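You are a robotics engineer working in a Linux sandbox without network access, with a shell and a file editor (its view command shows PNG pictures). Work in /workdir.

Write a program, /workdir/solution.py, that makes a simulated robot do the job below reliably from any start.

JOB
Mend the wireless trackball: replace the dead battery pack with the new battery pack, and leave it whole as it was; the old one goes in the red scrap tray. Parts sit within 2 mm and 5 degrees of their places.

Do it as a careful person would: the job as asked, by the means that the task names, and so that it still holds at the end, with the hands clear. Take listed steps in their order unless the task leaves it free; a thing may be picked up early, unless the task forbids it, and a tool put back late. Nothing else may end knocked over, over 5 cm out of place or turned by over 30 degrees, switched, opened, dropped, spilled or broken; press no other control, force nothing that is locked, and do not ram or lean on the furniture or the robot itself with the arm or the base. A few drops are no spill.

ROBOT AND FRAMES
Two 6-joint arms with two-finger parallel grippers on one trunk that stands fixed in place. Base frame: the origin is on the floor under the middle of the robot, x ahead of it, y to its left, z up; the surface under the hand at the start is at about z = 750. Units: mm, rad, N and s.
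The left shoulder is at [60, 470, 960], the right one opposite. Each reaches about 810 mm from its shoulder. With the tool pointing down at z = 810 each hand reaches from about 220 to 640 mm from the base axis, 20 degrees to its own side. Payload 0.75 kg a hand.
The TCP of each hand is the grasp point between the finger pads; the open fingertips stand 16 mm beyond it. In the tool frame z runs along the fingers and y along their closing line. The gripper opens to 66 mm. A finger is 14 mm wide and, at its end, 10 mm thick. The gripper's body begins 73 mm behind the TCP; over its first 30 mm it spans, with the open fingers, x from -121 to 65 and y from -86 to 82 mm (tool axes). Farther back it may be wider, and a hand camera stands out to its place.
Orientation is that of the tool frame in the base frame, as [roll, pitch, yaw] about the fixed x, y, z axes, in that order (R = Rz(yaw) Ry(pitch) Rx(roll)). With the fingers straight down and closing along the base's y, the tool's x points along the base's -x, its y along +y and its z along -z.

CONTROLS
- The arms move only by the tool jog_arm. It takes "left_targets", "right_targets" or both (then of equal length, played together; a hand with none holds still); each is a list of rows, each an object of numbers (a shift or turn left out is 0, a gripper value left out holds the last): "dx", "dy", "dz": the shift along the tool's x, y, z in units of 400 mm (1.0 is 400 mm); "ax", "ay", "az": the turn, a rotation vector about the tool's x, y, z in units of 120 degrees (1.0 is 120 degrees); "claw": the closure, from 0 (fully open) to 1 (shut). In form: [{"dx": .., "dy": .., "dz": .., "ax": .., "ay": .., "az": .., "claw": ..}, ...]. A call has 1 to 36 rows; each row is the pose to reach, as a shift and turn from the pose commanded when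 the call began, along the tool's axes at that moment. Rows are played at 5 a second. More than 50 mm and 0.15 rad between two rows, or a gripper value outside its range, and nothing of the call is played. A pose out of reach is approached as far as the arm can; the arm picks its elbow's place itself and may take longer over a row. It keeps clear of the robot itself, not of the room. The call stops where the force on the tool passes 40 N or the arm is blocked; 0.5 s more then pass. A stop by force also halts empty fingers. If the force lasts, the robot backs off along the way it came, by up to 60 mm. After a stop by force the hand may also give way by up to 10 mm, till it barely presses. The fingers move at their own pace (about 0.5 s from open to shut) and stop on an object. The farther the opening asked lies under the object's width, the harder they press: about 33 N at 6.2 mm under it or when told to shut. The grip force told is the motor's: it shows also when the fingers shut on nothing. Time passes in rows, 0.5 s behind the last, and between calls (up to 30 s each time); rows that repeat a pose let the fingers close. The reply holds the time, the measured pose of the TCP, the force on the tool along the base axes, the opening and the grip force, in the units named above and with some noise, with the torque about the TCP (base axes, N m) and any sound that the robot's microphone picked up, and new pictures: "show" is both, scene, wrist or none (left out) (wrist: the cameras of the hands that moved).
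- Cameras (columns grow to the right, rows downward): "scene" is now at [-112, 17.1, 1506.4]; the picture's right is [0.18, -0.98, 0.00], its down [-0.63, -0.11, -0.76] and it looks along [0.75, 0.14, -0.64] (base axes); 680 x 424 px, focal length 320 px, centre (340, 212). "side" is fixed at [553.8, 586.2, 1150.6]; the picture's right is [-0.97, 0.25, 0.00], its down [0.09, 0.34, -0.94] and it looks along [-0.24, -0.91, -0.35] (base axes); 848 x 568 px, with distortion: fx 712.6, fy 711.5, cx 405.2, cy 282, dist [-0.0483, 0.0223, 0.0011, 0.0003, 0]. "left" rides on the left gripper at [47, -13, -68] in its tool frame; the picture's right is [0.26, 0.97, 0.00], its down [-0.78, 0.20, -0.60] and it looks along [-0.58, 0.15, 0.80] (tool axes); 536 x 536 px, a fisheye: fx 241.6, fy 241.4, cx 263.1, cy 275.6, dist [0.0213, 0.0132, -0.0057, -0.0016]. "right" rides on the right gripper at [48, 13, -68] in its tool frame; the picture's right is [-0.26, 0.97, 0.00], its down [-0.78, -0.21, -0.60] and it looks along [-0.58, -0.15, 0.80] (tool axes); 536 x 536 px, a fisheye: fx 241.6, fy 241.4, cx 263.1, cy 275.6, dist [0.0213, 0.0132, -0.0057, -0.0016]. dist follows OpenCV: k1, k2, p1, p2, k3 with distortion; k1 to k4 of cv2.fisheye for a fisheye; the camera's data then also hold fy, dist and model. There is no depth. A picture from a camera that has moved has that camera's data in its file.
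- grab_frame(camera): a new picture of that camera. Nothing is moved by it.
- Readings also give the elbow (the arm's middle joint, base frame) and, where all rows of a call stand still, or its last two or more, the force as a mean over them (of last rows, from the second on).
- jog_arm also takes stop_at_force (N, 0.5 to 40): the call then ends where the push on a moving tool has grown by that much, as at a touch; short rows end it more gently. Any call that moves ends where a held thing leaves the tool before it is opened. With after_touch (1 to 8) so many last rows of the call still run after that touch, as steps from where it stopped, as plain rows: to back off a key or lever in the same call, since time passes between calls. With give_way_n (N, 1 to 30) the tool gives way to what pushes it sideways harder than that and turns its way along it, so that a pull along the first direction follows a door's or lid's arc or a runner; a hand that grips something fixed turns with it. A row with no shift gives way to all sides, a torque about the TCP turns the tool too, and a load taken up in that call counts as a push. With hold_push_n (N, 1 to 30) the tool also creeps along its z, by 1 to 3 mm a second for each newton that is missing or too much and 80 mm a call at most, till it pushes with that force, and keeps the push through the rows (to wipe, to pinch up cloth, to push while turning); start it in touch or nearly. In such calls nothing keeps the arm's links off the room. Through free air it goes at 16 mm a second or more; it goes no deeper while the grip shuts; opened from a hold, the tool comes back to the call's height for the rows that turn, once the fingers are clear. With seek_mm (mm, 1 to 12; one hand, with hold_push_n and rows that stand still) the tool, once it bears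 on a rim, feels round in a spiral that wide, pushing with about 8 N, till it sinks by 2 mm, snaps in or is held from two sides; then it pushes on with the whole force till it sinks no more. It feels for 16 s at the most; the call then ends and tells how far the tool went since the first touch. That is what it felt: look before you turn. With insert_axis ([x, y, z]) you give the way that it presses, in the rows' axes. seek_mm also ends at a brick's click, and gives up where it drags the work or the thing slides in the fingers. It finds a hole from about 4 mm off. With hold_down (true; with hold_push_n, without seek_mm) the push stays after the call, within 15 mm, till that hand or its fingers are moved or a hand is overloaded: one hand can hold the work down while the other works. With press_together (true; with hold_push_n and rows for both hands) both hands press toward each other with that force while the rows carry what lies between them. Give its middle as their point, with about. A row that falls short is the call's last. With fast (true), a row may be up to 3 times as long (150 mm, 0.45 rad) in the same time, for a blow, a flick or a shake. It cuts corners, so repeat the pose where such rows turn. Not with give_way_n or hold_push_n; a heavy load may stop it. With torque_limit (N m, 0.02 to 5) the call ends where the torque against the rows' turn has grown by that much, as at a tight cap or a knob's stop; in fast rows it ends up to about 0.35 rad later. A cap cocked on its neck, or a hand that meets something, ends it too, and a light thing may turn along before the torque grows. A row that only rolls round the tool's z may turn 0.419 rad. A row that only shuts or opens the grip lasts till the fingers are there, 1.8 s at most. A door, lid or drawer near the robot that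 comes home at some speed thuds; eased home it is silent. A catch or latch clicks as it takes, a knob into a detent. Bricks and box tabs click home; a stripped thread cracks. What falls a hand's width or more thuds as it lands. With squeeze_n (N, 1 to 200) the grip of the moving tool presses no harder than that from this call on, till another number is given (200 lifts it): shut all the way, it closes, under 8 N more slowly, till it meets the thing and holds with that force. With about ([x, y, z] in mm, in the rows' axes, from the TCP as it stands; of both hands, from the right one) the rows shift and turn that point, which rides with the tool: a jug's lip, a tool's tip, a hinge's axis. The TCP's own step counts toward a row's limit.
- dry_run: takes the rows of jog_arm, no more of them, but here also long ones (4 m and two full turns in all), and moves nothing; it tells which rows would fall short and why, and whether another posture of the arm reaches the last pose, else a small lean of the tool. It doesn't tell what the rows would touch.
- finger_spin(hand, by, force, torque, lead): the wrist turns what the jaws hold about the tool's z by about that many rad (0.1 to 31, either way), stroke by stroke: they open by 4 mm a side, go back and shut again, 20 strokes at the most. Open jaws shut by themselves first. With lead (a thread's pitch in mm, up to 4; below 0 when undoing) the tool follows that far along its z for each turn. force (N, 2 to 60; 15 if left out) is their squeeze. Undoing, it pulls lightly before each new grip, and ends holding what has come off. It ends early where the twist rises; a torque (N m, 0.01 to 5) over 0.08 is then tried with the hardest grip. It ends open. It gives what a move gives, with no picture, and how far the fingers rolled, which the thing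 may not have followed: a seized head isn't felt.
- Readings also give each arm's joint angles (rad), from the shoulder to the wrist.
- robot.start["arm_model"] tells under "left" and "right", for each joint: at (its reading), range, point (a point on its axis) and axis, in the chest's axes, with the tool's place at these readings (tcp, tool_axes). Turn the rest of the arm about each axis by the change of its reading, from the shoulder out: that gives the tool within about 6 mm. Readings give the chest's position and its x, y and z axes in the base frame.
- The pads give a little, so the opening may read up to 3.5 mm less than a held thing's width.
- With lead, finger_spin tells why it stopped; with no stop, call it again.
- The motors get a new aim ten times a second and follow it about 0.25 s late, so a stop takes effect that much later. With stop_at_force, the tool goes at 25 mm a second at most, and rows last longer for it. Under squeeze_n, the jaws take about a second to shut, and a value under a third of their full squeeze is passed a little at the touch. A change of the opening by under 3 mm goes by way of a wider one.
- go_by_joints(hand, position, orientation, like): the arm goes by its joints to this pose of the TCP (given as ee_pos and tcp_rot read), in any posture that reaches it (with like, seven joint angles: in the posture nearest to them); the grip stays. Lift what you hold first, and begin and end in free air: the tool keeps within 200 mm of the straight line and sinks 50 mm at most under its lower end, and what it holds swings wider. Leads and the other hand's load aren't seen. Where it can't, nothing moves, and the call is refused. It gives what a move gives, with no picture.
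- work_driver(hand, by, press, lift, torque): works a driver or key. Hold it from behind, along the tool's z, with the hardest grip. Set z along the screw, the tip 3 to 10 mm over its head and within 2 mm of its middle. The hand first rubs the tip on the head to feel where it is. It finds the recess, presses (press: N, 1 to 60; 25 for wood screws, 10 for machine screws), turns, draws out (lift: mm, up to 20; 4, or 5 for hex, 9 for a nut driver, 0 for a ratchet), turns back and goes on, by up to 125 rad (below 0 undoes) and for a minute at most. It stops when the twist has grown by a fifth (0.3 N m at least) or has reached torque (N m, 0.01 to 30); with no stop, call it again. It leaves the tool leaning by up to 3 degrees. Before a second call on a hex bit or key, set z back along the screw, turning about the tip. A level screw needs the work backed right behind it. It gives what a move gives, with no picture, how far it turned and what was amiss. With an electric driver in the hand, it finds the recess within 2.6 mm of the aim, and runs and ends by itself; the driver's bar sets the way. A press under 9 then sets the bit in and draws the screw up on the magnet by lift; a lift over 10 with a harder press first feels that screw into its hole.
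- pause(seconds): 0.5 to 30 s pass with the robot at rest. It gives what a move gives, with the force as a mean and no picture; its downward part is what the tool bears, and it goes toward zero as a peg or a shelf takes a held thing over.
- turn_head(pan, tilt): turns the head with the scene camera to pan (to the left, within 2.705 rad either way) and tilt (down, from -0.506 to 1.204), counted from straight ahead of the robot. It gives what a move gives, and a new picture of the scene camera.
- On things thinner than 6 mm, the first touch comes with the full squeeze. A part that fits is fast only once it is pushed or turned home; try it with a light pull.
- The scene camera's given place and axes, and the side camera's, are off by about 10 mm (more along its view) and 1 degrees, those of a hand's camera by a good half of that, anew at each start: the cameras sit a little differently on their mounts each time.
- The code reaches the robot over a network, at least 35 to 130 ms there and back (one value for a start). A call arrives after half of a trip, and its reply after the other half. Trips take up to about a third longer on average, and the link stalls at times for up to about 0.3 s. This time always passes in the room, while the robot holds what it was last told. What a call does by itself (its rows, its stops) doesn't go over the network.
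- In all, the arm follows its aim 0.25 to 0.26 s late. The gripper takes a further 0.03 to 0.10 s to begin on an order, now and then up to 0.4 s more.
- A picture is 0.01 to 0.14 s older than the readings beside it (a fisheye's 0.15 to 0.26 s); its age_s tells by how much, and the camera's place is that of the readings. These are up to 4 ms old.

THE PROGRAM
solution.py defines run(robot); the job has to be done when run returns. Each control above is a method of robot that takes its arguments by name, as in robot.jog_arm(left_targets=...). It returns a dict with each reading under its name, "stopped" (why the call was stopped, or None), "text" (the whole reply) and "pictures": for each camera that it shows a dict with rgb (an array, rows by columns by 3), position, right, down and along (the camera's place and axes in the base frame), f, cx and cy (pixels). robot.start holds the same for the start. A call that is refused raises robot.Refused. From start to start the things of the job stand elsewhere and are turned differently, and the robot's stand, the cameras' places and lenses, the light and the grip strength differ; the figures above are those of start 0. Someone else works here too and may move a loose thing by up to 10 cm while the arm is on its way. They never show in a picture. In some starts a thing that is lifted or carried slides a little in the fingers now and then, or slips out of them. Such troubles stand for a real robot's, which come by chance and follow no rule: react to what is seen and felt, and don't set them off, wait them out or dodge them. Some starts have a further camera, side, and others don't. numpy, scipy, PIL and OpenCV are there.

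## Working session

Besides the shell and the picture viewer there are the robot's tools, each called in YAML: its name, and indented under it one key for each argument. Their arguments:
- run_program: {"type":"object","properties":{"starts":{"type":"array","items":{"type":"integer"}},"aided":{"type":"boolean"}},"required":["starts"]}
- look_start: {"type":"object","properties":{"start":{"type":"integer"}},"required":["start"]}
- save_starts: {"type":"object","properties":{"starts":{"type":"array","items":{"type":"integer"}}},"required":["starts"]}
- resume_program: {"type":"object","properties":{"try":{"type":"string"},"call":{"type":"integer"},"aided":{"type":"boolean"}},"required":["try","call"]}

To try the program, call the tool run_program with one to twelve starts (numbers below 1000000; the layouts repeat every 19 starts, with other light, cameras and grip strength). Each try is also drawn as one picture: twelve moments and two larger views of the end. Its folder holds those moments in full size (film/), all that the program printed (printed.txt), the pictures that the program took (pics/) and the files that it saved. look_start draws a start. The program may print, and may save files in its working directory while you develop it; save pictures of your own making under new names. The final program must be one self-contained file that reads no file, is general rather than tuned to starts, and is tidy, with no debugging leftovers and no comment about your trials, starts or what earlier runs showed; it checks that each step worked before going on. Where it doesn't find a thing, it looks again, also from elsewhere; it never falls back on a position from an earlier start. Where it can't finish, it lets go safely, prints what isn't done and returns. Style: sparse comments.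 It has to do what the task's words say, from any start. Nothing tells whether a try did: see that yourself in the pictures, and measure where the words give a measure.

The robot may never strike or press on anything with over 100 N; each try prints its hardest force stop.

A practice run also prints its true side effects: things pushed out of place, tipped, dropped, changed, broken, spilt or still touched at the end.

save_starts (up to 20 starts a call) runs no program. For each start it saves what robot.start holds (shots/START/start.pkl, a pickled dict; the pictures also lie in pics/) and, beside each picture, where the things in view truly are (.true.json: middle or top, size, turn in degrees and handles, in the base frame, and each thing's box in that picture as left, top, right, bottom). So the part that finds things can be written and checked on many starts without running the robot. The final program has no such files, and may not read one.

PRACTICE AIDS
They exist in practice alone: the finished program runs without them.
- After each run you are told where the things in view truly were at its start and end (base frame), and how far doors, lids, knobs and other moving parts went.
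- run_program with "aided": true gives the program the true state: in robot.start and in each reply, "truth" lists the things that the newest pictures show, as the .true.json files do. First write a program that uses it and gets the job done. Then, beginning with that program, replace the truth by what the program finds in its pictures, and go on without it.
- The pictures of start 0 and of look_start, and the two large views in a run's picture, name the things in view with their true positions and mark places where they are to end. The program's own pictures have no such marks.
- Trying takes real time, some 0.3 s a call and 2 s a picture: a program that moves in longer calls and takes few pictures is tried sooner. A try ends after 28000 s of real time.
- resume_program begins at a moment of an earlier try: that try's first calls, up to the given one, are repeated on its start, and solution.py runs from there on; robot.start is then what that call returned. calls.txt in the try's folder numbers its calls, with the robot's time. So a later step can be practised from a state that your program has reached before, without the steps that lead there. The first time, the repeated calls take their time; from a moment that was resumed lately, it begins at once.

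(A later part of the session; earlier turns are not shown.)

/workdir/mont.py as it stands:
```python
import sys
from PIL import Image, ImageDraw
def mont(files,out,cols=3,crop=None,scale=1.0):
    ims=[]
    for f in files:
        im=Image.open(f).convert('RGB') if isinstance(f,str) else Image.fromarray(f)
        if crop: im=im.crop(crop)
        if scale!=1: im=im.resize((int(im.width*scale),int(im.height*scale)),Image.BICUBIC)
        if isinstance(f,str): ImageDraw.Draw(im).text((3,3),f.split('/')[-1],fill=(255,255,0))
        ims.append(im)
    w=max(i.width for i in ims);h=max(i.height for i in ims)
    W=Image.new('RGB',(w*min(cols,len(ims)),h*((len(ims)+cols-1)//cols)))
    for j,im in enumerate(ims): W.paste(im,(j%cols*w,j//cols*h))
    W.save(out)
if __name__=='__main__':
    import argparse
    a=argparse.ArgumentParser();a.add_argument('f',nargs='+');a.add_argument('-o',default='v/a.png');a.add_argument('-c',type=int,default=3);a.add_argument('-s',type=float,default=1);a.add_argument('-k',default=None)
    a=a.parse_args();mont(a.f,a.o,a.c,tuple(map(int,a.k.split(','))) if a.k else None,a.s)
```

run_program:
  starts: [1036,1037,1038,1039,1040,1041,1042,1043,1044,1045,1046,1047]

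```text
start 1036: the program ran to its end; ended at 408 s after 257 calls; force stops 0; side effects: none; picture: runs/051_start1036/film.png
truly, at the start (base frame, mm): wireless trackball middle [346.0, -65.0, 772.0], turned -131.0 degrees; new battery pack middle [231.0, -43.0, 757.0], turned -88.0 degrees; palm cover middle [323.0, -45.0, 775.0], turned -131.0 degrees; red scrap tray top [290.0, -185.0, 754.0], turned -90.0 degrees; lid middle [570.0, -5.0, 960.0], turned -90.0 degrees; scrap tray middle [290.0, -185.0, 760.0], turned -90.0 degrees; instruction card middle [327.0, -317.0, 751.0], turned -91.0 degrees; cross screwdriver middle [475.0, -315.0, 765.0], turned -76.0 degrees; mug middle [510.0, 95.0, 797.0], turned -150.0 degrees; water bottle middle [570.0, -5.0, 856.0], turned -90.0 degrees; game case middle [550.0, -136.0, 785.0], turned -101.0 degrees; sponge middle [468.0, 225.0, 766.0]; game case middle [550.0, -133.0, 771.0], turned -84.0 degrees; game case middle [550.0, -130.0, 757.0], turned -95.0 degrees; print button middle [582.0, 204.0, 803.0], slid to -0.0 (shut 0.0, open 2.0); screen cleaner spray bottle trigger middle [740.0, 49.0, 930.0], turned to -0.0 degrees (shut 0.0, open 20.0)
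truly, at the end (base frame, mm): wireless trackball middle [349.0, -64.0, 772.0], turned -136.0 degrees; new battery pack middle [333.0, -46.0, 765.0], turned -135.0 degrees; palm cover middle [328.0, -41.0, 775.0], turned -136.0 degrees; dead battery pack middle [290.0, -185.0, 761.0], turned 45.0 degrees; red scrap tray top [290.0, -185.0, 754.0], turned -90.0 degrees; instruction card middle [327.0, -317.0, 751.0], turned -91.0 degrees; red game controller right stick middle [521.0, 369.0, 801.0], turned to 0.0 degrees (shut -22.0, open 22.0); scrap tray middle [290.0, -185.0, 760.0], turned -90.0 degrees; cross screwdriver middle [475.0, -315.0, 765.0], turned -76.0 degrees; red game controller direction pad middle [520.0, 421.0, 794.0], slid to -0.0 (shut 0.0, open 2.0); red game controller middle [507.0, 395.0, 771.0], turned -90.0 degrees; red game controller left stick middle [544.0, 447.0, 796.0], turned to 0.0 degrees (shut -22.0, open 22.0); marker pen middle [475.0, 560.0, 759.0], turned -102.0 degrees; sponge middle [468.0, 225.0, 766.0]; clone button middle [560.0, 500.0, 811.0], slid to -0.0 (shut 0.0, open 2.0); drive duplicator middle [600.0, 550.0, 779.0], turned -90.0 degrees
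truly, parts that move: print button slides from 0 (shut) to 2 (open) mm: -0 at the start, -0 to -0 on the way, -0 at the end; screen cleaner spray bottle trigger turns from 0 (shut) to 20 (open) degrees: -0 at the start, -0 to -0 on the way, -0 at the end; red game controller right stick turns from -22 (shut) to 22 (open) degrees: 0 at the start, 0 to 0 on the way, 0 at the end; red game controller direction pad slides from 0 (shut) to 2 (open) mm: -0 at the start, -0 to -0 on the way, -0 at the end; red game controller left stick turns from -22 (shut) to 22 (open) degrees: 0 at the start, 0 to 0 on the way, 0 at the end; clone button slides from 0 (shut) to 2 (open) mm: -0 at the start, -0 to -0 on the way, -0 at the end; red game controller button 2 slides from 0 (shut) to 2 (open) mm: -0 at the start, -0 to -0 on the way, -0 at the end; label printer lid turns from 0 (shut) to 105 (open) degrees: -0 at the start, -0 to -0 on the way, -0 at the end
Done.

start 1037: the program ran to its end; ended at 380 s after 255 calls; force stops 0; side effects: none; picture: runs/051_start1037/film.png
truly, at the start (base frame, mm): wireless trackball middle [326.0, -31.0, 772.0], turned -54.0 degrees; new battery pack middle [303.0, 225.0, 757.0], turned -38.0 degrees; palm cover middle [301.0, -49.0, 775.0], turned -54.0 degrees; red scrap tray top [267.0, 99.0, 754.0], turned 3.0 degrees; lid middle [620.0, 45.0, 960.0], turned -90.0 degrees; instruction card middle [349.0, -232.0, 751.0], turned -110.0 degrees; scrap tray middle [267.0, 99.0, 760.0], turned 3.0 degrees; mug middle [560.0, 145.0, 797.0], turned -150.0 degrees; sponge middle [518.0, 275.0, 766.0]; water bottle middle [620.0, 45.0, 856.0], turned -90.0 degrees; print button middle [632.0, 254.0, 803.0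], slid to -0.0 (shut 0.0, open 2.0); cross screwdriver middle [525.0, -265.0, 765.0], turned -76.0 degrees; game case middle [600.0, -86.0, 785.0], turned -101.0 degrees; red game controller right stick middle [571.0, 419.0, 801.0], turned to 0.0 degrees (shut -22.0, open 22.0); game case middle [600.0, -83.0, 771.0], turned -84.0 degrees; game case middle [600.0, -80.0, 757.0], turned -95.0 degrees
truly, at the end (base frame, mm): wireless trackball middle [324.0, -35.0, 772.0], turned -57.0 degrees; new battery pack middle [304.0, -48.0, 765.0], turned -57.0 degrees; palm cover middle [298.0, -52.0, 775.0], turned -55.0 degrees; dead battery pack middle [267.0, 101.0, 761.0], turned 127.0 degrees; red scrap tray top [267.0, 99.0, 754.0], turned 3.0 degrees; instruction card middle [349.0, -232.0, 751.0], turned -110.0 degrees; sponge middle [518.0, 275.0, 766.0]; red game controller right stick middle [571.0, 419.0, 801.0], turned to 0.0 degrees (shut -22.0, open 22.0); scrap tray middle [267.0, 99.0, 760.0], turned 3.0 degrees; cross screwdriver middle [525.0, -265.0, 765.0], turned -76.0 degrees; red game controller middle [557.0, 445.0, 771.0], turned -90.0 degrees; red game controller left stick middle [594.0, 497.0, 796.0], turned to 0.0 degrees (shut -22.0, open 22.0); marker pen middle [525.0, 610.0, 759.0], turned -102.0 degrees
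truly, parts that move: print button slides from 0 (shut) to 2 (open) mm: -0 at the start, -0 to -0 on the way, -0 at the end; red game controller right stick turns from -22 (shut) to 22 (open) degrees: 0 at the start, 0 to 0 on the way, 0 at the end; label printer lid turns from 0 (shut) to 105 (open) degrees: -0 at the start, -0 to -0 on the way, -0 at the end; red game controller direction pad slides from 0 (shut) to 2 (open) mm: -0 at the start, -0 to -0 on the way, -0 at the end; red game controller left stick turns from -22 (shut) to 22 (open) degrees: 0 at the start, 0 to 0 on the way, 0 at the end; clone button slides from 0 (shut) to 2 (open) mm: -0 at the start, -0 to -0 on the way, -0 at the end; red game controller button 3 slides from 0 (shut) to 2 (open) mm: -0 at the start, -0 to -0 on the way, -0 at the end; red game controller button 2 slides from 0 (shut) to 2 (open) mm: -0 at the start, -0 to -0 on the way, -0 at the end
Done.

start 1038: the program ran to its end; ended at 389 s after 264 calls; force stops 0; side effects: none; picture: runs/051_start1038/film.png
truly, at the start (base frame, mm): wireless trackball middle [297.0, 78.0, 772.0], turned -96.0 degrees; new battery pack middle [413.0, -62.0, 757.0], turned 47.0 degrees; palm cover middle [266.0, 81.0, 775.0], turned -96.0 degrees; red scrap tray top [290.0, -135.0, 754.0], turned -90.0 degrees; lid middle [570.0, 45.0, 960.0], turned -90.0 degrees; mug middle [510.0, 145.0, 797.0], turned -150.0 degrees; sponge middle [468.0, 275.0, 766.0]; water bottle middle [570.0, 45.0, 856.0], turned -90.0 degrees; scrap tray middle [290.0, -135.0, 760.0], turned -90.0 degrees; print button middle [582.0, 254.0, 803.0], slid to -0.0 (shut 0.0, open 2.0); game case middle [550.0, -86.0, 785.0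], turned -101.0 degrees; instruction card middle [308.0, -302.0, 751.0], turned -89.0 degrees; game case middle [550.0, -83.0, 771.0], turned -84.0 degrees; red game controller right stick middle [521.0, 419.0, 801.0], turned to 0.0 degrees (shut -22.0, open 22.0); game case middle [550.0, -80.0, 757.0], turned -95.0 degrees; label printer lid middle [659.0, 280.0, 833.0], turned to -0.0 degrees (shut 0.0, open 105.0)
truly, at the end (base frame, mm): wireless trackball middle [297.0, 81.0, 772.0], turned -94.0 degrees; new battery pack middle [273.0, 83.0, 765.0], turned -95.0 degrees; palm cover middle [266.0, 83.0, 775.0], turned -94.0 degrees; dead battery pack middle [293.0, -141.0, 761.0], turned -180.0 degrees; red scrap tray top [290.0, -135.0, 754.0], turned -90.0 degrees; instruction card middle [308.0, -302.0, 751.0], turned -89.0 degrees; red game controller right stick middle [521.0, 419.0, 801.0], turned to 0.0 degrees (shut -22.0, open 22.0); sponge middle [468.0, 275.0, 766.0]; red game controller direction pad middle [519.0, 471.0, 794.0], slid to -0.0 (shut 0.0, open 2.0); red game controller middle [507.0, 445.0, 771.0], turned -90.0 degrees; cross screwdriver middle [475.0, -265.0, 765.0], turned -76.0 degrees; red game controller left stick middle [544.0, 497.0, 796.0], turned to 0.0 degrees (shut -22.0, open 22.0); scrap tray middle [290.0, -135.0, 760.0], turned -90.0 degrees; marker pen middle [475.0, 610.0, 759.0], turned -102.0 degrees; print button middle [582.0, 254.0, 803.0], slid to -0.0 (shut 0.0, open 2.0); mug middle [510.0, 145.0, 797.0], turned -150.0 degrees
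truly, parts that move: print button slides from 0 (shut) to 2 (open) mm: -0 at the start, -0 to -0 on the way, -0 at the end; red game controller right stick turns from -22 (shut) to 22 (open) degrees: 0 at the start, 0 to 0 on the way, 0 at the end; label printer lid turns from 0 (shut) to 105 (open) degrees: -0 at the start, -0 to -0 on the way, -0 at the end; red game controller direction pad slides from 0 (shut) to 2 (open) mm: -0 at the start, -0 to -0 on the way, -0 at the end; red game controller left stick turns from -22 (shut) to 22 (open) degrees: 0 at the start, 0 to 0 on the way, 0 at the end; duplicator power switch turns from -9 (shut) to 9 (open) degrees: -9 at the start, -9 to -9 on the way, -9 at the end; red game controller button 3 slides from 0 (shut) to 2 (open) mm: -0 at the start, -0 to -0 on the way, -0 at the end; red game controller button 2 slides from 0 (shut) to 2 (open) mm: -0 at the start, -0 to -0 on the way, -0 at the end
Done.

start 1039: the program ran to its end; ended at 347 s after 243 calls; force stops 0; side effects: none; picture: runs/051_start1039/film.png
truly, at the start (base frame, mm): wireless trackball middle [406.0, -59.0, 772.0], turned -104.0 degrees; new battery pack middle [269.0, -28.0, 757.0], turned 163.0 degrees; palm cover middle [376.0, -52.0, 775.0], turned -104.0 degrees; red scrap tray top [340.0, -185.0, 754.0], turned -90.0 degrees; lid middle [620.0, -5.0, 960.0], turned -90.0 degrees; mug middle [560.0, 95.0, 797.0], turned -150.0 degrees; water bottle middle [620.0, -5.0, 856.0], turned -90.0 degrees; sponge middle [518.0, 225.0, 766.0]; scrap tray middle [340.0, -185.0, 760.0], turned -90.0 degrees; instruction card middle [363.0, -328.0, 751.0], turned -95.0 degrees; print button middle [632.0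, 204.0, 803.0], slid to -0.0 (shut 0.0, open 2.0); game case middle [600.0, -136.0, 785.0], turned -101.0 degrees; game case middle [600.0, -133.0, 771.0], turned -84.0 degrees; game case middle [600.0, -130.0, 757.0], turned -95.0 degrees; cross screwdriver middle [525.0, -315.0, 765.0], turned -76.0 degrees; label printer lid middle [709.0, 230.0, 833.0], turned to -0.0 degrees (shut 0.0, open 105.0)
truly, at the end (base frame, mm): wireless trackball middle [401.0, -57.0, 772.0], turned -104.0 degrees; new battery pack middle [378.0, -51.0, 765.0], turned -104.0 degrees; palm cover middle [371.0, -49.0, 775.0], turned -104.0 degrees; dead battery pack middle [340.0, -184.0, 761.0], turned 11.0 degrees; red scrap tray top [340.0, -185.0, 754.0], turned -90.0 degrees; instruction card middle [363.0, -328.0, 751.0], turned -95.0 degrees; scrap tray middle [340.0, -185.0, 760.0], turned -90.0 degrees; cross screwdriver middle [525.0, -315.0, 765.0], turned -76.0 degrees; red game controller right stick middle [571.0, 369.0, 801.0], turned to 0.0 degrees (shut -22.0, open 22.0); red game controller middle [557.0, 395.0, 771.0], turned -90.0 degrees; marker pen middle [525.0, 560.0, 759.0], turned -102.0 degrees; sponge middle [518.0, 225.0, 766.0]
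truly, parts that move: print button slides from 0 (shut) to 2 (open) mm: -0 at the start, -0 to -0 on the way, -0 at the end; label printer lid turns from 0 (shut) to 105 (open) degrees: -0 at the start, -0 to -0 on the way, -0 at the end; red game controller right stick turns from -22 (shut) to 22 (open) degrees: 0 at the start, 0 to 0 on the way, 0 at the end; red game controller direction pad slides from 0 (shut) to 2 (open) mm: -0 at the start, -0 to -0 on the way, -0 at the end; red game controller left stick turns from -22 (shut) to 22 (open) degrees: 0 at the start, 0 to 0 on the way, 0 at the end; red game controller button 2 slides from 0 (shut) to 2 (open) mm: -0 at the start, -0 to -0 on the way, -0 at the end; duplicator power switch turns from -9 (shut) to 9 (open) degrees: -9 at the start, -9 to -9 on the way, -9 at the end
Done.

start 1040: the program ran to its end; ended at 481 s after 339 calls; force stops 0; side effects: none; picture: runs/051_start1040/film.png
truly, at the start (base frame, mm): wireless trackball middle [420.0, -36.0, 772.0], turned -96.0 degrees; new battery pack middle [431.0, 93.0, 757.0], turned -172.0 degrees; palm cover middle [390.0, -33.0, 775.0], turned -96.0 degrees; red scrap tray top [288.0, -97.0, 754.0], turned -177.0 degrees; mug middle [560.0, 95.0, 797.0], turned -150.0 degrees; lid middle [620.0, -5.0, 960.0], turned -90.0 degrees; sponge middle [518.0, 225.0, 766.0]; water bottle middle [620.0, -5.0, 856.0], turned -90.0 degrees; scrap tray middle [288.0, -97.0, 760.0], turned -177.0 degrees; print button middle [632.0, 204.0, 803.0], slid to -0.0 (shut 0.0, open 2.0); red game controller right stick middle [571.0, 369.0, 801.0], turned to 0.0 degrees (shut -22.0, open 22.0); instruction card middle [343.0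, -358.0, 751.0], turned -90.0 degrees; label printer lid middle [709.0, 230.0, 833.0], turned to -0.0 degrees (shut 0.0, open 105.0); label printer middle [673.0, 230.0, 788.0], turned -90.0 degrees; game case middle [600.0, -136.0, 785.0], turned -101.0 degrees; game case middle [600.0, -133.0, 771.0], turned -84.0 degrees
truly, at the end (base frame, mm): wireless trackball middle [419.0, -38.0, 772.0], turned -95.0 degrees; new battery pack middle [395.0, -36.0, 765.0], turned -95.0 degrees; palm cover middle [389.0, -36.0, 775.0], turned -96.0 degrees; dead battery pack middle [288.0, -97.0, 761.0], turned 28.0 degrees; red scrap tray top [288.0, -97.0, 754.0], turned -177.0 degrees; instruction card middle [343.0, -358.0, 751.0], turned -90.0 degrees; cross screwdriver middle [525.0, -315.0, 765.0], turned -76.0 degrees; red game controller right stick middle [571.0, 369.0, 801.0], turned to 0.0 degrees (shut -22.0, open 22.0); red game controller direction pad middle [570.0, 421.0, 794.0], slid to -0.0 (shut 0.0, open 2.0); scrap tray middle [288.0, -97.0, 760.0], turned -177.0 degrees; red game controller middle [557.0, 395.0, 771.0], turned -90.0 degrees; sponge middle [518.0, 225.0, 766.0]; marker pen middle [525.0, 560.0, 759.0], turned -102.0 degrees; red game controller left stick middle [594.0, 447.0, 796.0], turned to 0.0 degrees (shut -22.0, open 22.0)
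truly, parts that move: print button slides from 0 (shut) to 2 (open) mm: -0 at the start, -0 to -0 on the way, -0 at the end; red game controller right stick turns from -22 (shut) to 22 (open) degrees: 0 at the start, 0 to 0 on the way, 0 at the end; label printer lid turns from 0 (shut) to 105 (open) degrees: -0 at the start, -0 to -0 on the way, -0 at the end; red game controller direction pad slides from 0 (shut) to 2 (open) mm: -0 at the start, -0 to -0 on the way, -0 at the end; red game controller left stick turns from -22 (shut) to 22 (open) degrees: 0 at the start, 0 to 0 on the way, 0 at the end; duplicator power switch turns from -9 (shut) to 9 (open) degrees: -9 at the start, -9 to -9 on the way, -9 at the end; red game controller button 2 slides from 0 (shut) to 2 (open) mm: -0 at the start, -0 to -0 on the way, -0 at the end; red game controller button 3 slides from 0 (shut) to 2 (open) mm: -0 at the start, -0 to -0 on the way, -0 at the end
While fitting the new pack: the new pack is not where it was
Done.

start 1041: the program ran to its end; ended at 760 s after 497 calls; force stops 0; side effects: none; picture: runs/051_start1041/film.png
truly, at the start (base frame, mm): wireless trackball middle [373.0, 33.0, 772.0], turned -110.0 degrees; new battery pack middle [305.0, 207.0, 757.0], turned 49.0 degrees; palm cover middle [345.0, 43.0, 775.0], turned -110.0 degrees; red scrap tray top [340.0, -135.0, 754.0], turned -90.0 degrees; scrap tray middle [340.0, -135.0, 760.0], turned -90.0 degrees; instruction card middle [344.0, -290.0, 751.0], turned -90.0 degrees; lid middle [620.0, 45.0, 960.0], turned -90.0 degrees; game case middle [600.0, -86.0, 785.0], turned -101.0 degrees; cross screwdriver middle [525.0, -265.0, 765.0], turned -76.0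 degrees; game case middle [600.0, -83.0, 771.0], turned -84.0 degrees; game case middle [600.0, -80.0, 757.0], turned -95.0 degrees; water bottle middle [620.0, 45.0, 856.0], turned -90.0 degrees; sponge middle [518.0, 275.0, 766.0]; mug middle [560.0, 145.0, 797.0], turned -150.0 degrees; print button middle [632.0, 254.0, 803.0], slid to -0.0 (shut 0.0, open 2.0); red game controller right stick middle [571.0, 419.0, 801.0], turned to 0.0 degrees (shut -22.0, open 22.0)
truly, at the end (base frame, mm): wireless trackball middle [352.0, 7.0, 772.0], turned -4.0 degrees; new battery pack middle [350.0, -17.0, 765.0], turned -3.0 degrees; palm cover middle [281.0, -35.0, 780.0], turned -81.0 degrees; dead battery pack middle [342.0, -135.0, 761.0], turned 11.0 degrees; red scrap tray top [341.0, -134.0, 754.0], turned -90.0 degrees; instruction card middle [344.0, -290.0, 751.0], turned -90.0 degrees; sponge middle [518.0, 275.0, 766.0]; red game controller right stick middle [571.0, 419.0, 801.0], turned to 0.0 degrees (shut -22.0, open 22.0); scrap tray middle [341.0, -134.0, 760.0], turned -90.0 degrees; cross screwdriver middle [525.0, -265.0, 765.0], turned -76.0 degrees; red game controller middle [557.0, 445.0, 771.0], turned -90.0 degrees; red game controller left stick middle [594.0, 497.0, 796.0], turned to 0.0 degrees (shut -22.0, open 22.0); marker pen middle [525.0, 610.0, 759.0], turned -102.0 degrees; mug middle [560.0, 145.0, 797.0], turned -150.0 degrees
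truly, parts that move: print button slides from 0 (shut) to 2 (open) mm: -0 at the start, -0 to -0 on the way, -0 at the end; red game controller right stick turns from -22 (shut) to 22 (open) degrees: 0 at the start, 0 to 0 on the way, 0 at the end; red game controller left stick turns from -22 (shut) to 22 (open) degrees: 0 at the start, 0 to 0 on the way, 0 at the end; red game controller direction pad slides from 0 (shut) to 2 (open) mm: -0 at the start, -0 to -0 on the way, -0 at the end; screen cleaner spray bottle trigger turns from 0 (shut) to 20 (open) degrees: -0 at the start, -0 to -0 on the way, -0 at the end; red game controller button 2 slides from 0 (shut) to 2 (open) mm: -0 at the start, -0 to -0 on the way, -0 at the end; label printer lid turns from 0 (shut) to 105 (open) degrees: -0 at the start, -0 to -0 on the way, -0 at the end; red game controller button 3 slides from 0 (shut) to 2 (open) mm: -0 at the start, -0 to -0 on the way, -0 at the end
While closing the cover: the right arm was stopped: stopped in row 4 (right hand): the held thing left the tool; the commanded pose is now the measured one
While closing the cover: the cover is not where it was
While closing the cover: the cover has turned
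While closing the cover: the cover has turned
While closing the cover: the cover is not where it was
Not done: closing the cover, putting the trackball back, checking the cover

start 1042: the program ran to its end; ended at 370 s after 249 calls; force stops 0; side effects: none; picture: runs/051_start1042/film.png
truly, at the start (base frame, mm): wireless trackball middle [384.0, 119.0, 772.0], turned -38.0 degrees; new battery pack middle [323.0, 6.0, 757.0], turned 60.0 degrees; palm cover middle [365.0, 95.0, 775.0], turned -38.0 degrees; red scrap tray top [298.0, -100.0, 754.0], turned 10.0 degrees; sponge middle [518.0, 225.0, 766.0]; scrap tray middle [298.0, -100.0, 760.0], turned 10.0 degrees; red game controller right stick middle [571.0, 369.0, 801.0], turned to 0.0 degrees (shut -22.0, open 22.0); red game controller button 3 middle [580.0, 343.0, 791.0], slid to -0.0 (shut 0.0, open 2.0); red game controller button 2 middle [591.0, 332.0, 789.0], slid to -0.0 (shut 0.0, open 2.0); mug middle [560.0, 95.0, 797.0], turned -150.0 degrees; print button middle [632.0, 204.0, 803.0], slid to -0.0 (shut 0.0, open 2.0); red game controller button 4 middle [591.0, 354.0, 789.0], slid to -0.0 (shut 0.0, open 2.0); red game controller button 1 middle [602.0, 343.0, 787.0], slid to -0.0 (shut 0.0, open 2.0); red game controller home button middle [580.0, 395.0, 791.0], slid to -0.0 (shut 0.0, open 2.0); lid middle [620.0, -5.0, 960.0], turned -90.0 degrees; red game controller direction pad middle [569.0, 421.0, 794.0], slid to -0.0 (shut 0.0, open 2.0)
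truly, at the end (base frame, mm): wireless trackball middle [364.0, 120.0, 772.0], turned -37.0 degrees; new battery pack middle [350.0, 101.0, 765.0], turned -38.0 degrees; palm cover middle [346.0, 95.0, 775.0], turned -36.0 degrees; dead battery pack middle [299.0, -101.0, 761.0], turned 179.0 degrees; red scrap tray top [298.0, -100.0, 754.0], turned 10.0 degrees; instruction card middle [347.0, -282.0, 751.0], turned -81.0 degrees; red game controller right stick middle [571.0, 369.0, 801.0], turned to 0.0 degrees (shut -22.0, open 22.0); red game controller direction pad middle [569.0, 421.0, 794.0], slid to -0.0 (shut 0.0, open 2.0); cross screwdriver middle [525.0, -315.0, 765.0], turned -76.0 degrees; red game controller home button middle [580.0, 395.0, 791.0], slid to -0.0 (shut 0.0, open 2.0); red game controller middle [557.0, 395.0, 771.0], turned -90.0 degrees; red game controller button 3 middle [580.0, 343.0, 791.0], slid to -0.0 (shut 0.0, open 2.0); marker pen middle [525.0, 560.0, 759.0], turned -102.0 degrees; red game controller left stick middle [594.0, 447.0, 796.0], turned to 0.0 degrees (shut -22.0, open 22.0); sponge middle [518.0, 225.0, 766.0]; scrap tray middle [298.0, -100.0, 760.0], turned 10.0 degrees
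truly, parts that move: red game controller right stick turns from -22 (shut) to 22 (open) degrees: 0 at the start, 0 to 0 on the way, 0 at the end; red game controller button 3 slides from 0 (shut) to 2 (open) mm: -0 at the start, -0 to -0 on the way, -0 at the end; red game controller button 2 slides from 0 (shut) to 2 (open) mm: -0 at the start, -0 to -0 on the way, -0 at the end; print button slides from 0 (shut) to 2 (open) mm: -0 at the start, -0 to -0 on the way, -0 at the end; red game controller button 4 slides from 0 (shut) to 2 (open) mm: -0 at the start, -0 to -0 on the way, -0 at the end; red game controller button 1 slides from 0 (shut) to 2 (open) mm: -0 at the start, -0 to -0 on the way, -0 at the end; red game controller home button slides from 0 (shut) to 2 (open) mm: -0 at the start, -0 to -0 on the way, -0 at the end; red game controller direction pad slides from 0 (shut) to 2 (open) mm: -0 at the start, -0 to -0 on the way, -0 at the end
Done.

start 1043: the program ran to its end; ended at 416 s after 271 calls; force stops 0; side effects: none; picture: runs/051_start1043/film.png
truly, at the start (base frame, mm): wireless trackball middle [453.0, 62.0, 772.0], turned -82.0 degrees; new battery pack middle [358.0, -76.0, 757.0], turned -7.0 degrees; palm cover middle [423.0, 57.0, 775.0], turned -82.0 degrees; red scrap tray top [351.0, -182.0, 754.0], turned 9.0 degrees; scrap tray middle [351.0, -182.0, 760.0], turned 9.0 degrees; instruction card middle [391.0, -338.0, 751.0], turned -84.0 degrees; lid middle [670.0, -55.0, 960.0], turned -90.0 degrees; sponge middle [568.0, 175.0, 766.0]; cross screwdriver middle [575.0, -365.0, 765.0], turned -76.0 degrees; game case middle [650.0, -186.0, 785.0], turned -101.0 degrees; mug middle [610.0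, 45.0, 797.0], turned -150.0 degrees; game case middle [650.0, -183.0, 771.0], turned -84.0 degrees; water bottle middle [670.0, -55.0, 856.0], turned -90.0 degrees; game case middle [650.0, -180.0, 757.0], turned -95.0 degrees; red game controller right stick middle [621.0, 319.0, 801.0], turned to 0.0 degrees (shut -22.0, open 22.0); print button middle [682.0, 154.0, 803.0], slid to -0.0 (shut 0.0, open 2.0)
truly, at the end (base frame, mm): wireless trackball middle [456.0, 76.0, 772.0], turned -85.0 degrees; new battery pack middle [432.0, 74.0, 765.0], turned -85.0 degrees; palm cover middle [425.0, 73.0, 775.0], turned -86.0 degrees; dead battery pack middle [351.0, -180.0, 761.0], turned 17.0 degrees; red scrap tray top [351.0, -182.0, 754.0], turned 9.0 degrees; instruction card middle [391.0, -338.0, 751.0], turned -84.0 degrees; scrap tray middle [351.0, -182.0, 760.0], turned 9.0 degrees; cross screwdriver middle [575.0, -365.0, 765.0], turned -76.0 degrees; marker pen middle [575.0, 510.0, 759.0], turned -102.0 degrees; red game controller direction pad middle [620.0, 371.0, 794.0], slid to -0.0 (shut 0.0, open 2.0); red game controller right stick middle [621.0, 319.0, 801.0], turned to 0.0 degrees (shut -22.0, open 22.0); red game controller home button middle [630.0, 345.0, 791.0], slid to -0.0 (shut 0.0, open 2.0); red game controller middle [607.0, 345.0, 771.0], turned -90.0 degrees; red game controller left stick middle [644.0, 397.0, 796.0], turned to 0.0 degrees (shut -22.0, open 22.0); red game controller button 3 middle [630.0, 293.0, 791.0], slid to -0.0 (shut 0.0, open 2.0)
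truly, parts that move: red game controller right stick turns from -22 (shut) to 22 (open) degrees: 0 at the start, 0 to 0 on the way, 0 at the end; print button slides from 0 (shut) to 2 (open) mm: -0 at the start, -0 to -0 on the way, -0 at the end; red game controller direction pad slides from 0 (shut) to 2 (open) mm: -0 at the start, -0 to -0 on the way, -0 at the end; red game controller left stick turns from -22 (shut) to 22 (open) degrees: 0 at the start, 0 to 0 on the way, 0 at the end; label printer lid turns from 0 (shut) to 105 (open) degrees: -0 at the start, -0 to -0 on the way, -0 at the end; red game controller button 2 slides from 0 (shut) to 2 (open) mm: -0 at the start, -0 to -0 on the way, -0 at the end; red game controller home button slides from 0 (shut) to 2 (open) mm: -0 at the start, -0 to -0 on the way, -0 at the end; red game controller button 3 slides from 0 (shut) to 2 (open) mm: -0 at the start, -0 to -0 on the way, -0 at the end
While closing the cover: the cover is not where it was
Done.

start 1044: the program ran to its end; ended at 382 s after 261 calls; force stops 0; side effects: none; picture: runs/051_start1044/film.png
truly, at the start (base frame, mm): wireless trackball middle [448.0, 96.0, 772.0], turned -15.0 degrees; new battery pack middle [536.0, -37.0, 757.0], turned -53.0 degrees; palm cover middle [440.0, 67.0, 775.0], turned -15.0 degrees; red scrap tray top [460.0, -195.0, 754.0], turned 19.0 degrees; scrap tray middle [460.0, -195.0, 760.0], turned 19.0 degrees; sponge middle [618.0, 175.0, 766.0]
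truly, at the end (base frame, mm): wireless trackball middle [444.0, 98.0, 772.0], turned -19.0 degrees; new battery pack middle [436.0, 76.0, 765.0], turned -19.0 degrees; palm cover middle [434.0, 69.0, 775.0], turned -18.0 degrees; dead battery pack middle [459.0, -196.0, 761.0], turned 0.0 degrees; red scrap tray top [460.0, -195.0, 754.0], turned 19.0 degrees; instruction card middle [446.0, -406.0, 751.0], turned -91.0 degrees; scrap tray middle [460.0, -195.0, 760.0], turned 19.0 degrees; cross screwdriver middle [625.0, -365.0, 765.0], turned -76.0 degrees; marker pen middle [625.0, 510.0, 759.0], turned -102.0 degrees
truly, parts that move: top pedestal drawer slides from 0 (shut) to 455 (open) mm: 0 at the start, 0 to 0 on the way, 0 at the end; red game controller right stick turns from -22 (shut) to 22 (open) degrees: 0 at the start, 0 to 0 on the way, 0 at the end; print button slides from 0 (shut) to 2 (open) mm: -0 at the start, -0 to -0 on the way, -0 at the end; red game controller direction pad slides from 0 (shut) to 2 (open) mm: -0 at the start, -0 to -0 on the way, -0 at the end; red game controller left stick turns from -22 (shut) to 22 (open) degrees: 0 at the start, 0 to 0 on the way, 0 at the end; label printer lid turns from 0 (shut) to 105 (open) degrees: -0 at the start, -0 to -0 on the way, -0 at the end; red game controller home button slides from 0 (shut) to 2 (open) mm: -0 at the start, -0 to -0 on the way, -0 at the end; clone button slides from 0 (shut) to 2 (open) mm: -0 at the start, -0 to -0 on the way, -0 at the end
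While fitting the new pack: the new pack is not where it was
Done.

start 1045: the program ran to its end; ended at 381 s after 249 calls; force stops 0; side effects: none; picture: runs/051_start1045/film.png
truly, at the start (base frame, mm): wireless trackball middle [549.0, -113.0, 772.0], turned -59.0 degrees; new battery pack middle [437.0, -136.0, 757.0], turned 165.0 degrees; palm cover middle [523.0, -128.0, 775.0], turned -59.0 degrees; red scrap tray top [484.0, 47.0, 754.0], turned -1.0 degrees; instruction card middle [488.0, -296.0, 751.0], turned -86.0 degrees; scrap tray middle [484.0, 47.0, 760.0], turned -1.0 degrees; cross screwdriver middle [675.0, -315.0, 765.0], turned -76.0 degrees
truly, at the end (base frame, mm): wireless trackball middle [547.0, -110.0, 772.0], turned -62.0 degrees; new battery pack middle [526.0, -121.0, 765.0], turned -61.0 degrees; palm cover middle [520.0, -124.0, 775.0], turned -63.0 degrees; dead battery pack middle [494.0, 55.0, 761.0], turned 12.0 degrees; red scrap tray top [485.0, 47.0, 754.0], turned -1.0 degrees; instruction card middle [488.0, -296.0, 751.0], turned -86.0 degrees
truly, parts that move: red game controller right stick turns from -22 (shut) to 22 (open) degrees: 0 at the start, 0 to 0 on the way, 0 at the end; red game controller button 3 slides from 0 (shut) to 2 (open) mm: -0 at the start, -0 to -0 on the way, -0 at the end; red game controller button 2 slides from 0 (shut) to 2 (open) mm: -0 at the start, -0 to -0 on the way, -0 at the end; top pedestal drawer slides from 0 (shut) to 455 (open) mm: 0 at the start, 0 to 0 on the way, 0 at the end; print button slides from 0 (shut) to 2 (open) mm: -0 at the start, -0 to -0 on the way, -0 at the end; label printer lid turns from 0 (shut) to 105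 (open) degrees: -0 at the start, -0 to -0 on the way, -0 at the end
Done.

start 1046: the program ran to its end; ended at 388 s after 254 calls; force stops 0; side effects: none; picture: runs/051_start1046/film.png
truly, at the start (base frame, mm): wireless trackball middle [448.0, 41.0, 772.0], turned -95.0 degrees; new battery pack middle [335.0, 36.0, 757.0], turned -126.0 degrees; palm cover middle [417.0, 44.0, 775.0], turned -95.0 degrees; red scrap tray top [390.0, -135.0, 754.0], turned -90.0 degrees; scrap tray middle [390.0, -135.0, 760.0], turned -90.0 degrees; lid middle [670.0, 45.0, 960.0], turned -90.0 degrees; mug middle [610.0, 145.0, 797.0], turned -150.0 degrees; instruction card middle [391.0, -284.0, 751.0], turned -106.0 degrees; sponge middle [568.0, 275.0, 766.0]; water bottle middle [670.0, 45.0, 856.0], turned -90.0 degrees; print button middle [682.0, 254.0, 803.0], slid to -0.0 (shut 0.0, open 2.0)
truly, at the end (base frame, mm): wireless trackball middle [451.0, 43.0, 772.0], turned -94.0 degrees; new battery pack middle [427.0, 45.0, 765.0], turned -94.0 degrees; palm cover middle [420.0, 46.0, 775.0], turned -96.0 degrees; dead battery pack middle [391.0, -134.0, 761.0], turned 0.0 degrees; red scrap tray top [390.0, -135.0, 754.0], turned -90.0 degrees; instruction card middle [391.0, -284.0, 751.0], turned -106.0 degrees; scrap tray middle [390.0, -135.0, 760.0], turned -90.0 degrees; sponge middle [568.0, 275.0, 766.0]; red game controller right stick middle [621.0, 419.0, 801.0], turned to 0.0 degrees (shut -22.0, open 22.0); cross screwdriver middle [575.0, -265.0, 765.0], turned -76.0 degrees; red game controller middle [607.0, 445.0, 771.0], turned -90.0 degrees; red game controller left stick middle [644.0, 497.0, 796.0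], turned to 0.0 degrees (shut -22.0, open 22.0)
truly, parts that move: print button slides from 0 (shut) to 2 (open) mm: -0 at the start, -0 to -0 on the way, -0 at the end; red game controller right stick turns from -22 (shut) to 22 (open) degrees: 0 at the start, 0 to 0 on the way, 0 at the end; red game controller direction pad slides from 0 (shut) to 2 (open) mm: -0 at the start, -0 to -0 on the way, -0 at the end; red game controller left stick turns from -22 (shut) to 22 (open) degrees: 0 at the start, 0 to 0 on the way, 0 at the end; label printer lid turns from 0 (shut) to 105 (open) degrees: -0 at the start, -0 to -0 on the way, -0 at the end; red game controller button 2 slides from 0 (shut) to 2 (open) mm: -0 at the start, -0 to -0 on the way, -0 at the end; red game controller button 3 slides from 0 (shut) to 2 (open) mm: -0 at the start, -0 to -0 on the way, -0 at the end; top pedestal drawer slides from 0 (shut) to 455 (open) mm: 0 at the start, 0 to 0 on the way, 0 at the end
Done.

start 1047: the program ran to its end; ended at 410 s after 265 calls; force stops 0; side effects: none; picture: runs/051_start1047/film.png
truly, at the start (base frame, mm): wireless trackball middle [401.0, 5.0, 772.0], turned -91.0 degrees; new battery pack middle [318.0, 109.0, 757.0], turned -27.0 degrees; palm cover middle [370.0, 6.0, 775.0], turned -91.0 degrees; red scrap tray top [390.0, -135.0, 754.0], turned -90.0 degrees; scrap tray middle [390.0, -135.0, 760.0], turned -90.0 degrees; instruction card middle [432.0, -303.0, 751.0], turned -91.0 degrees; cross screwdriver middle [575.0, -265.0, 765.0], turned -76.0 degrees; game case middle [650.0, -86.0, 785.0], turned -101.0 degrees; lid middle [670.0, 45.0, 960.0], turned -90.0 degrees; game case middle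 [650.0, -83.0, 771.0], turned -84.0 degrees; sponge middle [568.0, 275.0, 766.0]; mug middle [610.0, 145.0, 797.0], turned -150.0 degrees; game case middle [650.0, -80.0, 757.0], turned -95.0 degrees; water bottle middle [670.0, 45.0, 856.0], turned -90.0 degrees; print button middle [682.0, 254.0, 803.0], slid to -0.0 (shut 0.0, open 2.0)
truly, at the end (base frame, mm): wireless trackball middle [404.0, 15.0, 772.0], turned -92.0 degrees; new battery pack middle [380.0, 15.0, 765.0], turned -92.0 degrees; palm cover middle [373.0, 16.0, 775.0], turned -92.0 degrees; dead battery pack middle [391.0, -134.0, 761.0], turned 2.0 degrees; red scrap tray top [390.0, -135.0, 754.0], turned -90.0 degrees; instruction card middle [432.0, -303.0, 751.0], turned -91.0 degrees; scrap tray middle [390.0, -135.0, 760.0], turned -90.0 degrees; sponge middle [568.0, 275.0, 766.0]; red game controller right stick middle [621.0, 419.0, 801.0], turned to 0.0 degrees (shut -22.0, open 22.0); red game controller middle [607.0, 445.0, 771.0], turned -90.0 degrees; cross screwdriver middle [575.0, -265.0, 765.0], turned -76.0 degrees; red game controller left stick middle [644.0, 497.0, 796.0], turned to 0.0 degrees (shut -22.0, open 22.0); marker pen middle [575.0, 610.0, 759.0], turned -102.0 degrees
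truly, parts that move: print button slides from 0 (shut) to 2 (open) mm: -0 at the start, -0 to -0 on the way, -0 at the end; red game controller right stick turns from -22 (shut) to 22 (open) degrees: 0 at the start, 0 to 0 on the way, 0 at the end; red game controller direction pad slides from 0 (shut) to 2 (open) mm: -0 at the start, -0 to -0 on the way, -0 at the end; red game controller left stick turns from -22 (shut) to 22 (open) degrees: 0 at the start, 0 to 0 on the way, 0 at the end; label printer lid turns from 0 (shut) to 105 (open) degrees: -0 at the start, -0 to -0 on the way, -0 at the end; red game controller button 2 slides from 0 (shut) to 2 (open) mm: -0 at the start, -0 to -0 on the way, -0 at the end; red game controller button 3 slides from 0 (shut) to 2 (open) mm: -0 at the start, -0 to -0 on the way, -0 at the end; top pedestal drawer slides from 0 (shut) to 455 (open) mm: 0 at the start, 0 to 0 on the way, 0 at the end
Done.
```

```bash
cd /workdir; ls runs/051_start1041/pics/*.png | wc -l; python3 - <<'EOF'
import glob,os
fs=sorted(glob.glob('runs/051_start1041/pics/*.png'))
print(' '.join(os.path.basename(f)[:5] for f in fs[66:]))
EOF
python3 mont.py $(ls runs/051_start1041/pics/*.png | grep -v scene | sed -n 70,117p) -c 8 -s 0.5 -k 70,40,470,440
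```

```text
204
195_l 200_l 205_r 207_r 209_r 212_r 214_r 216_r 221_r 225_r 226_r 228_r 230_r 234_r 236_r 239_r 245_l 247_l 249_l 252_l 254_l 256_l 258_l 260_l 262_l 264_l 267_l 272_l 274_l 276_l 280_l 284_l 286_l 288_l 290_l 292_l 294_l 296_l 299_l 301_l 303_l 305_l 310_l 312_l 314_l 319_l 322_l 324_l 326_l 328_l 331_l 333_l 335_l 337_l 339_l 341_l 343_l 345_l 347_l 350_l 352_l 354_l 356_l 358_l 360_l 362_l 365_l 367_l 369_l 371_l 373_l 375_l 377_l 379_l 385_l 387_l 389_l 393_l 396_l 398_l 400_l 402_l 404_l 407_l 409_l 411_l 413_l 415_l 417_l 422_l 424_l 426_l 431_l 434_l 436_l 438_l 440_l 442_l 444_l 446_l 448_l 450_l 452_l 455_l 460_l 462_l 464_l 468_l 471_l 473_l 475_l 478_l 480_l 482_l 484_l 486_l 488_l 490_l 492_l 497_l 499_l 501_l 506_l 510_r 512_r 514_r 516_r 518_r 520_r 522_r 524_r 526_r 529_r 531_r 536_r 538_r 540_r 544_r
```

View /workdir/v/a.png

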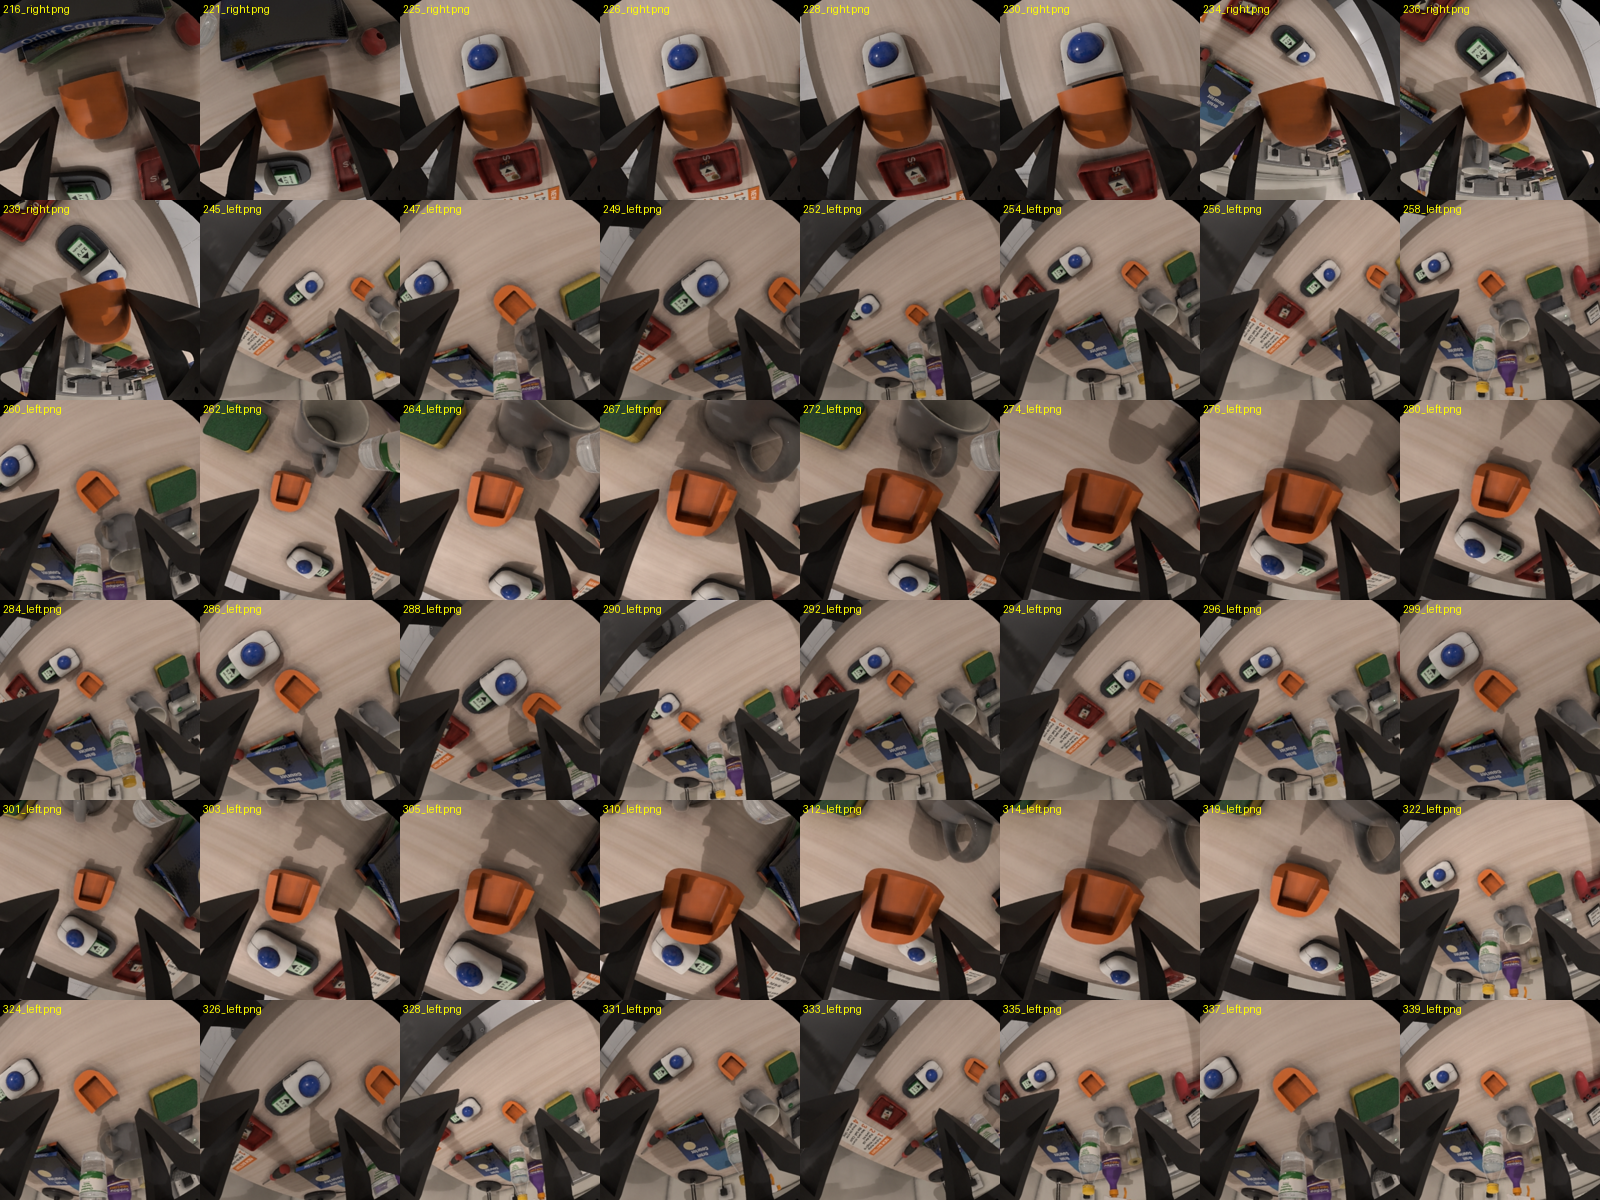

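```bash
cd /workdir; python3 mont.py $(ls runs/051_start1041/pics/*.png | awk -F/ '{n=$NF+0; if (n==356||n==358||n==377||n==379||n==385||n==387||n==389||n==393||n==415||n==417||n==422||n==424||n==426||n==431||n==452||n==455||n==460||n==462||n==464||n==468||n==492||n==497||n==499||n==501||n==506||n==510||n==526||n==529||n==531||n==536||n==540||n==544) print}') -c 8 -s 0.5 -k 70,40,470,440
```

```text
(no output)
```

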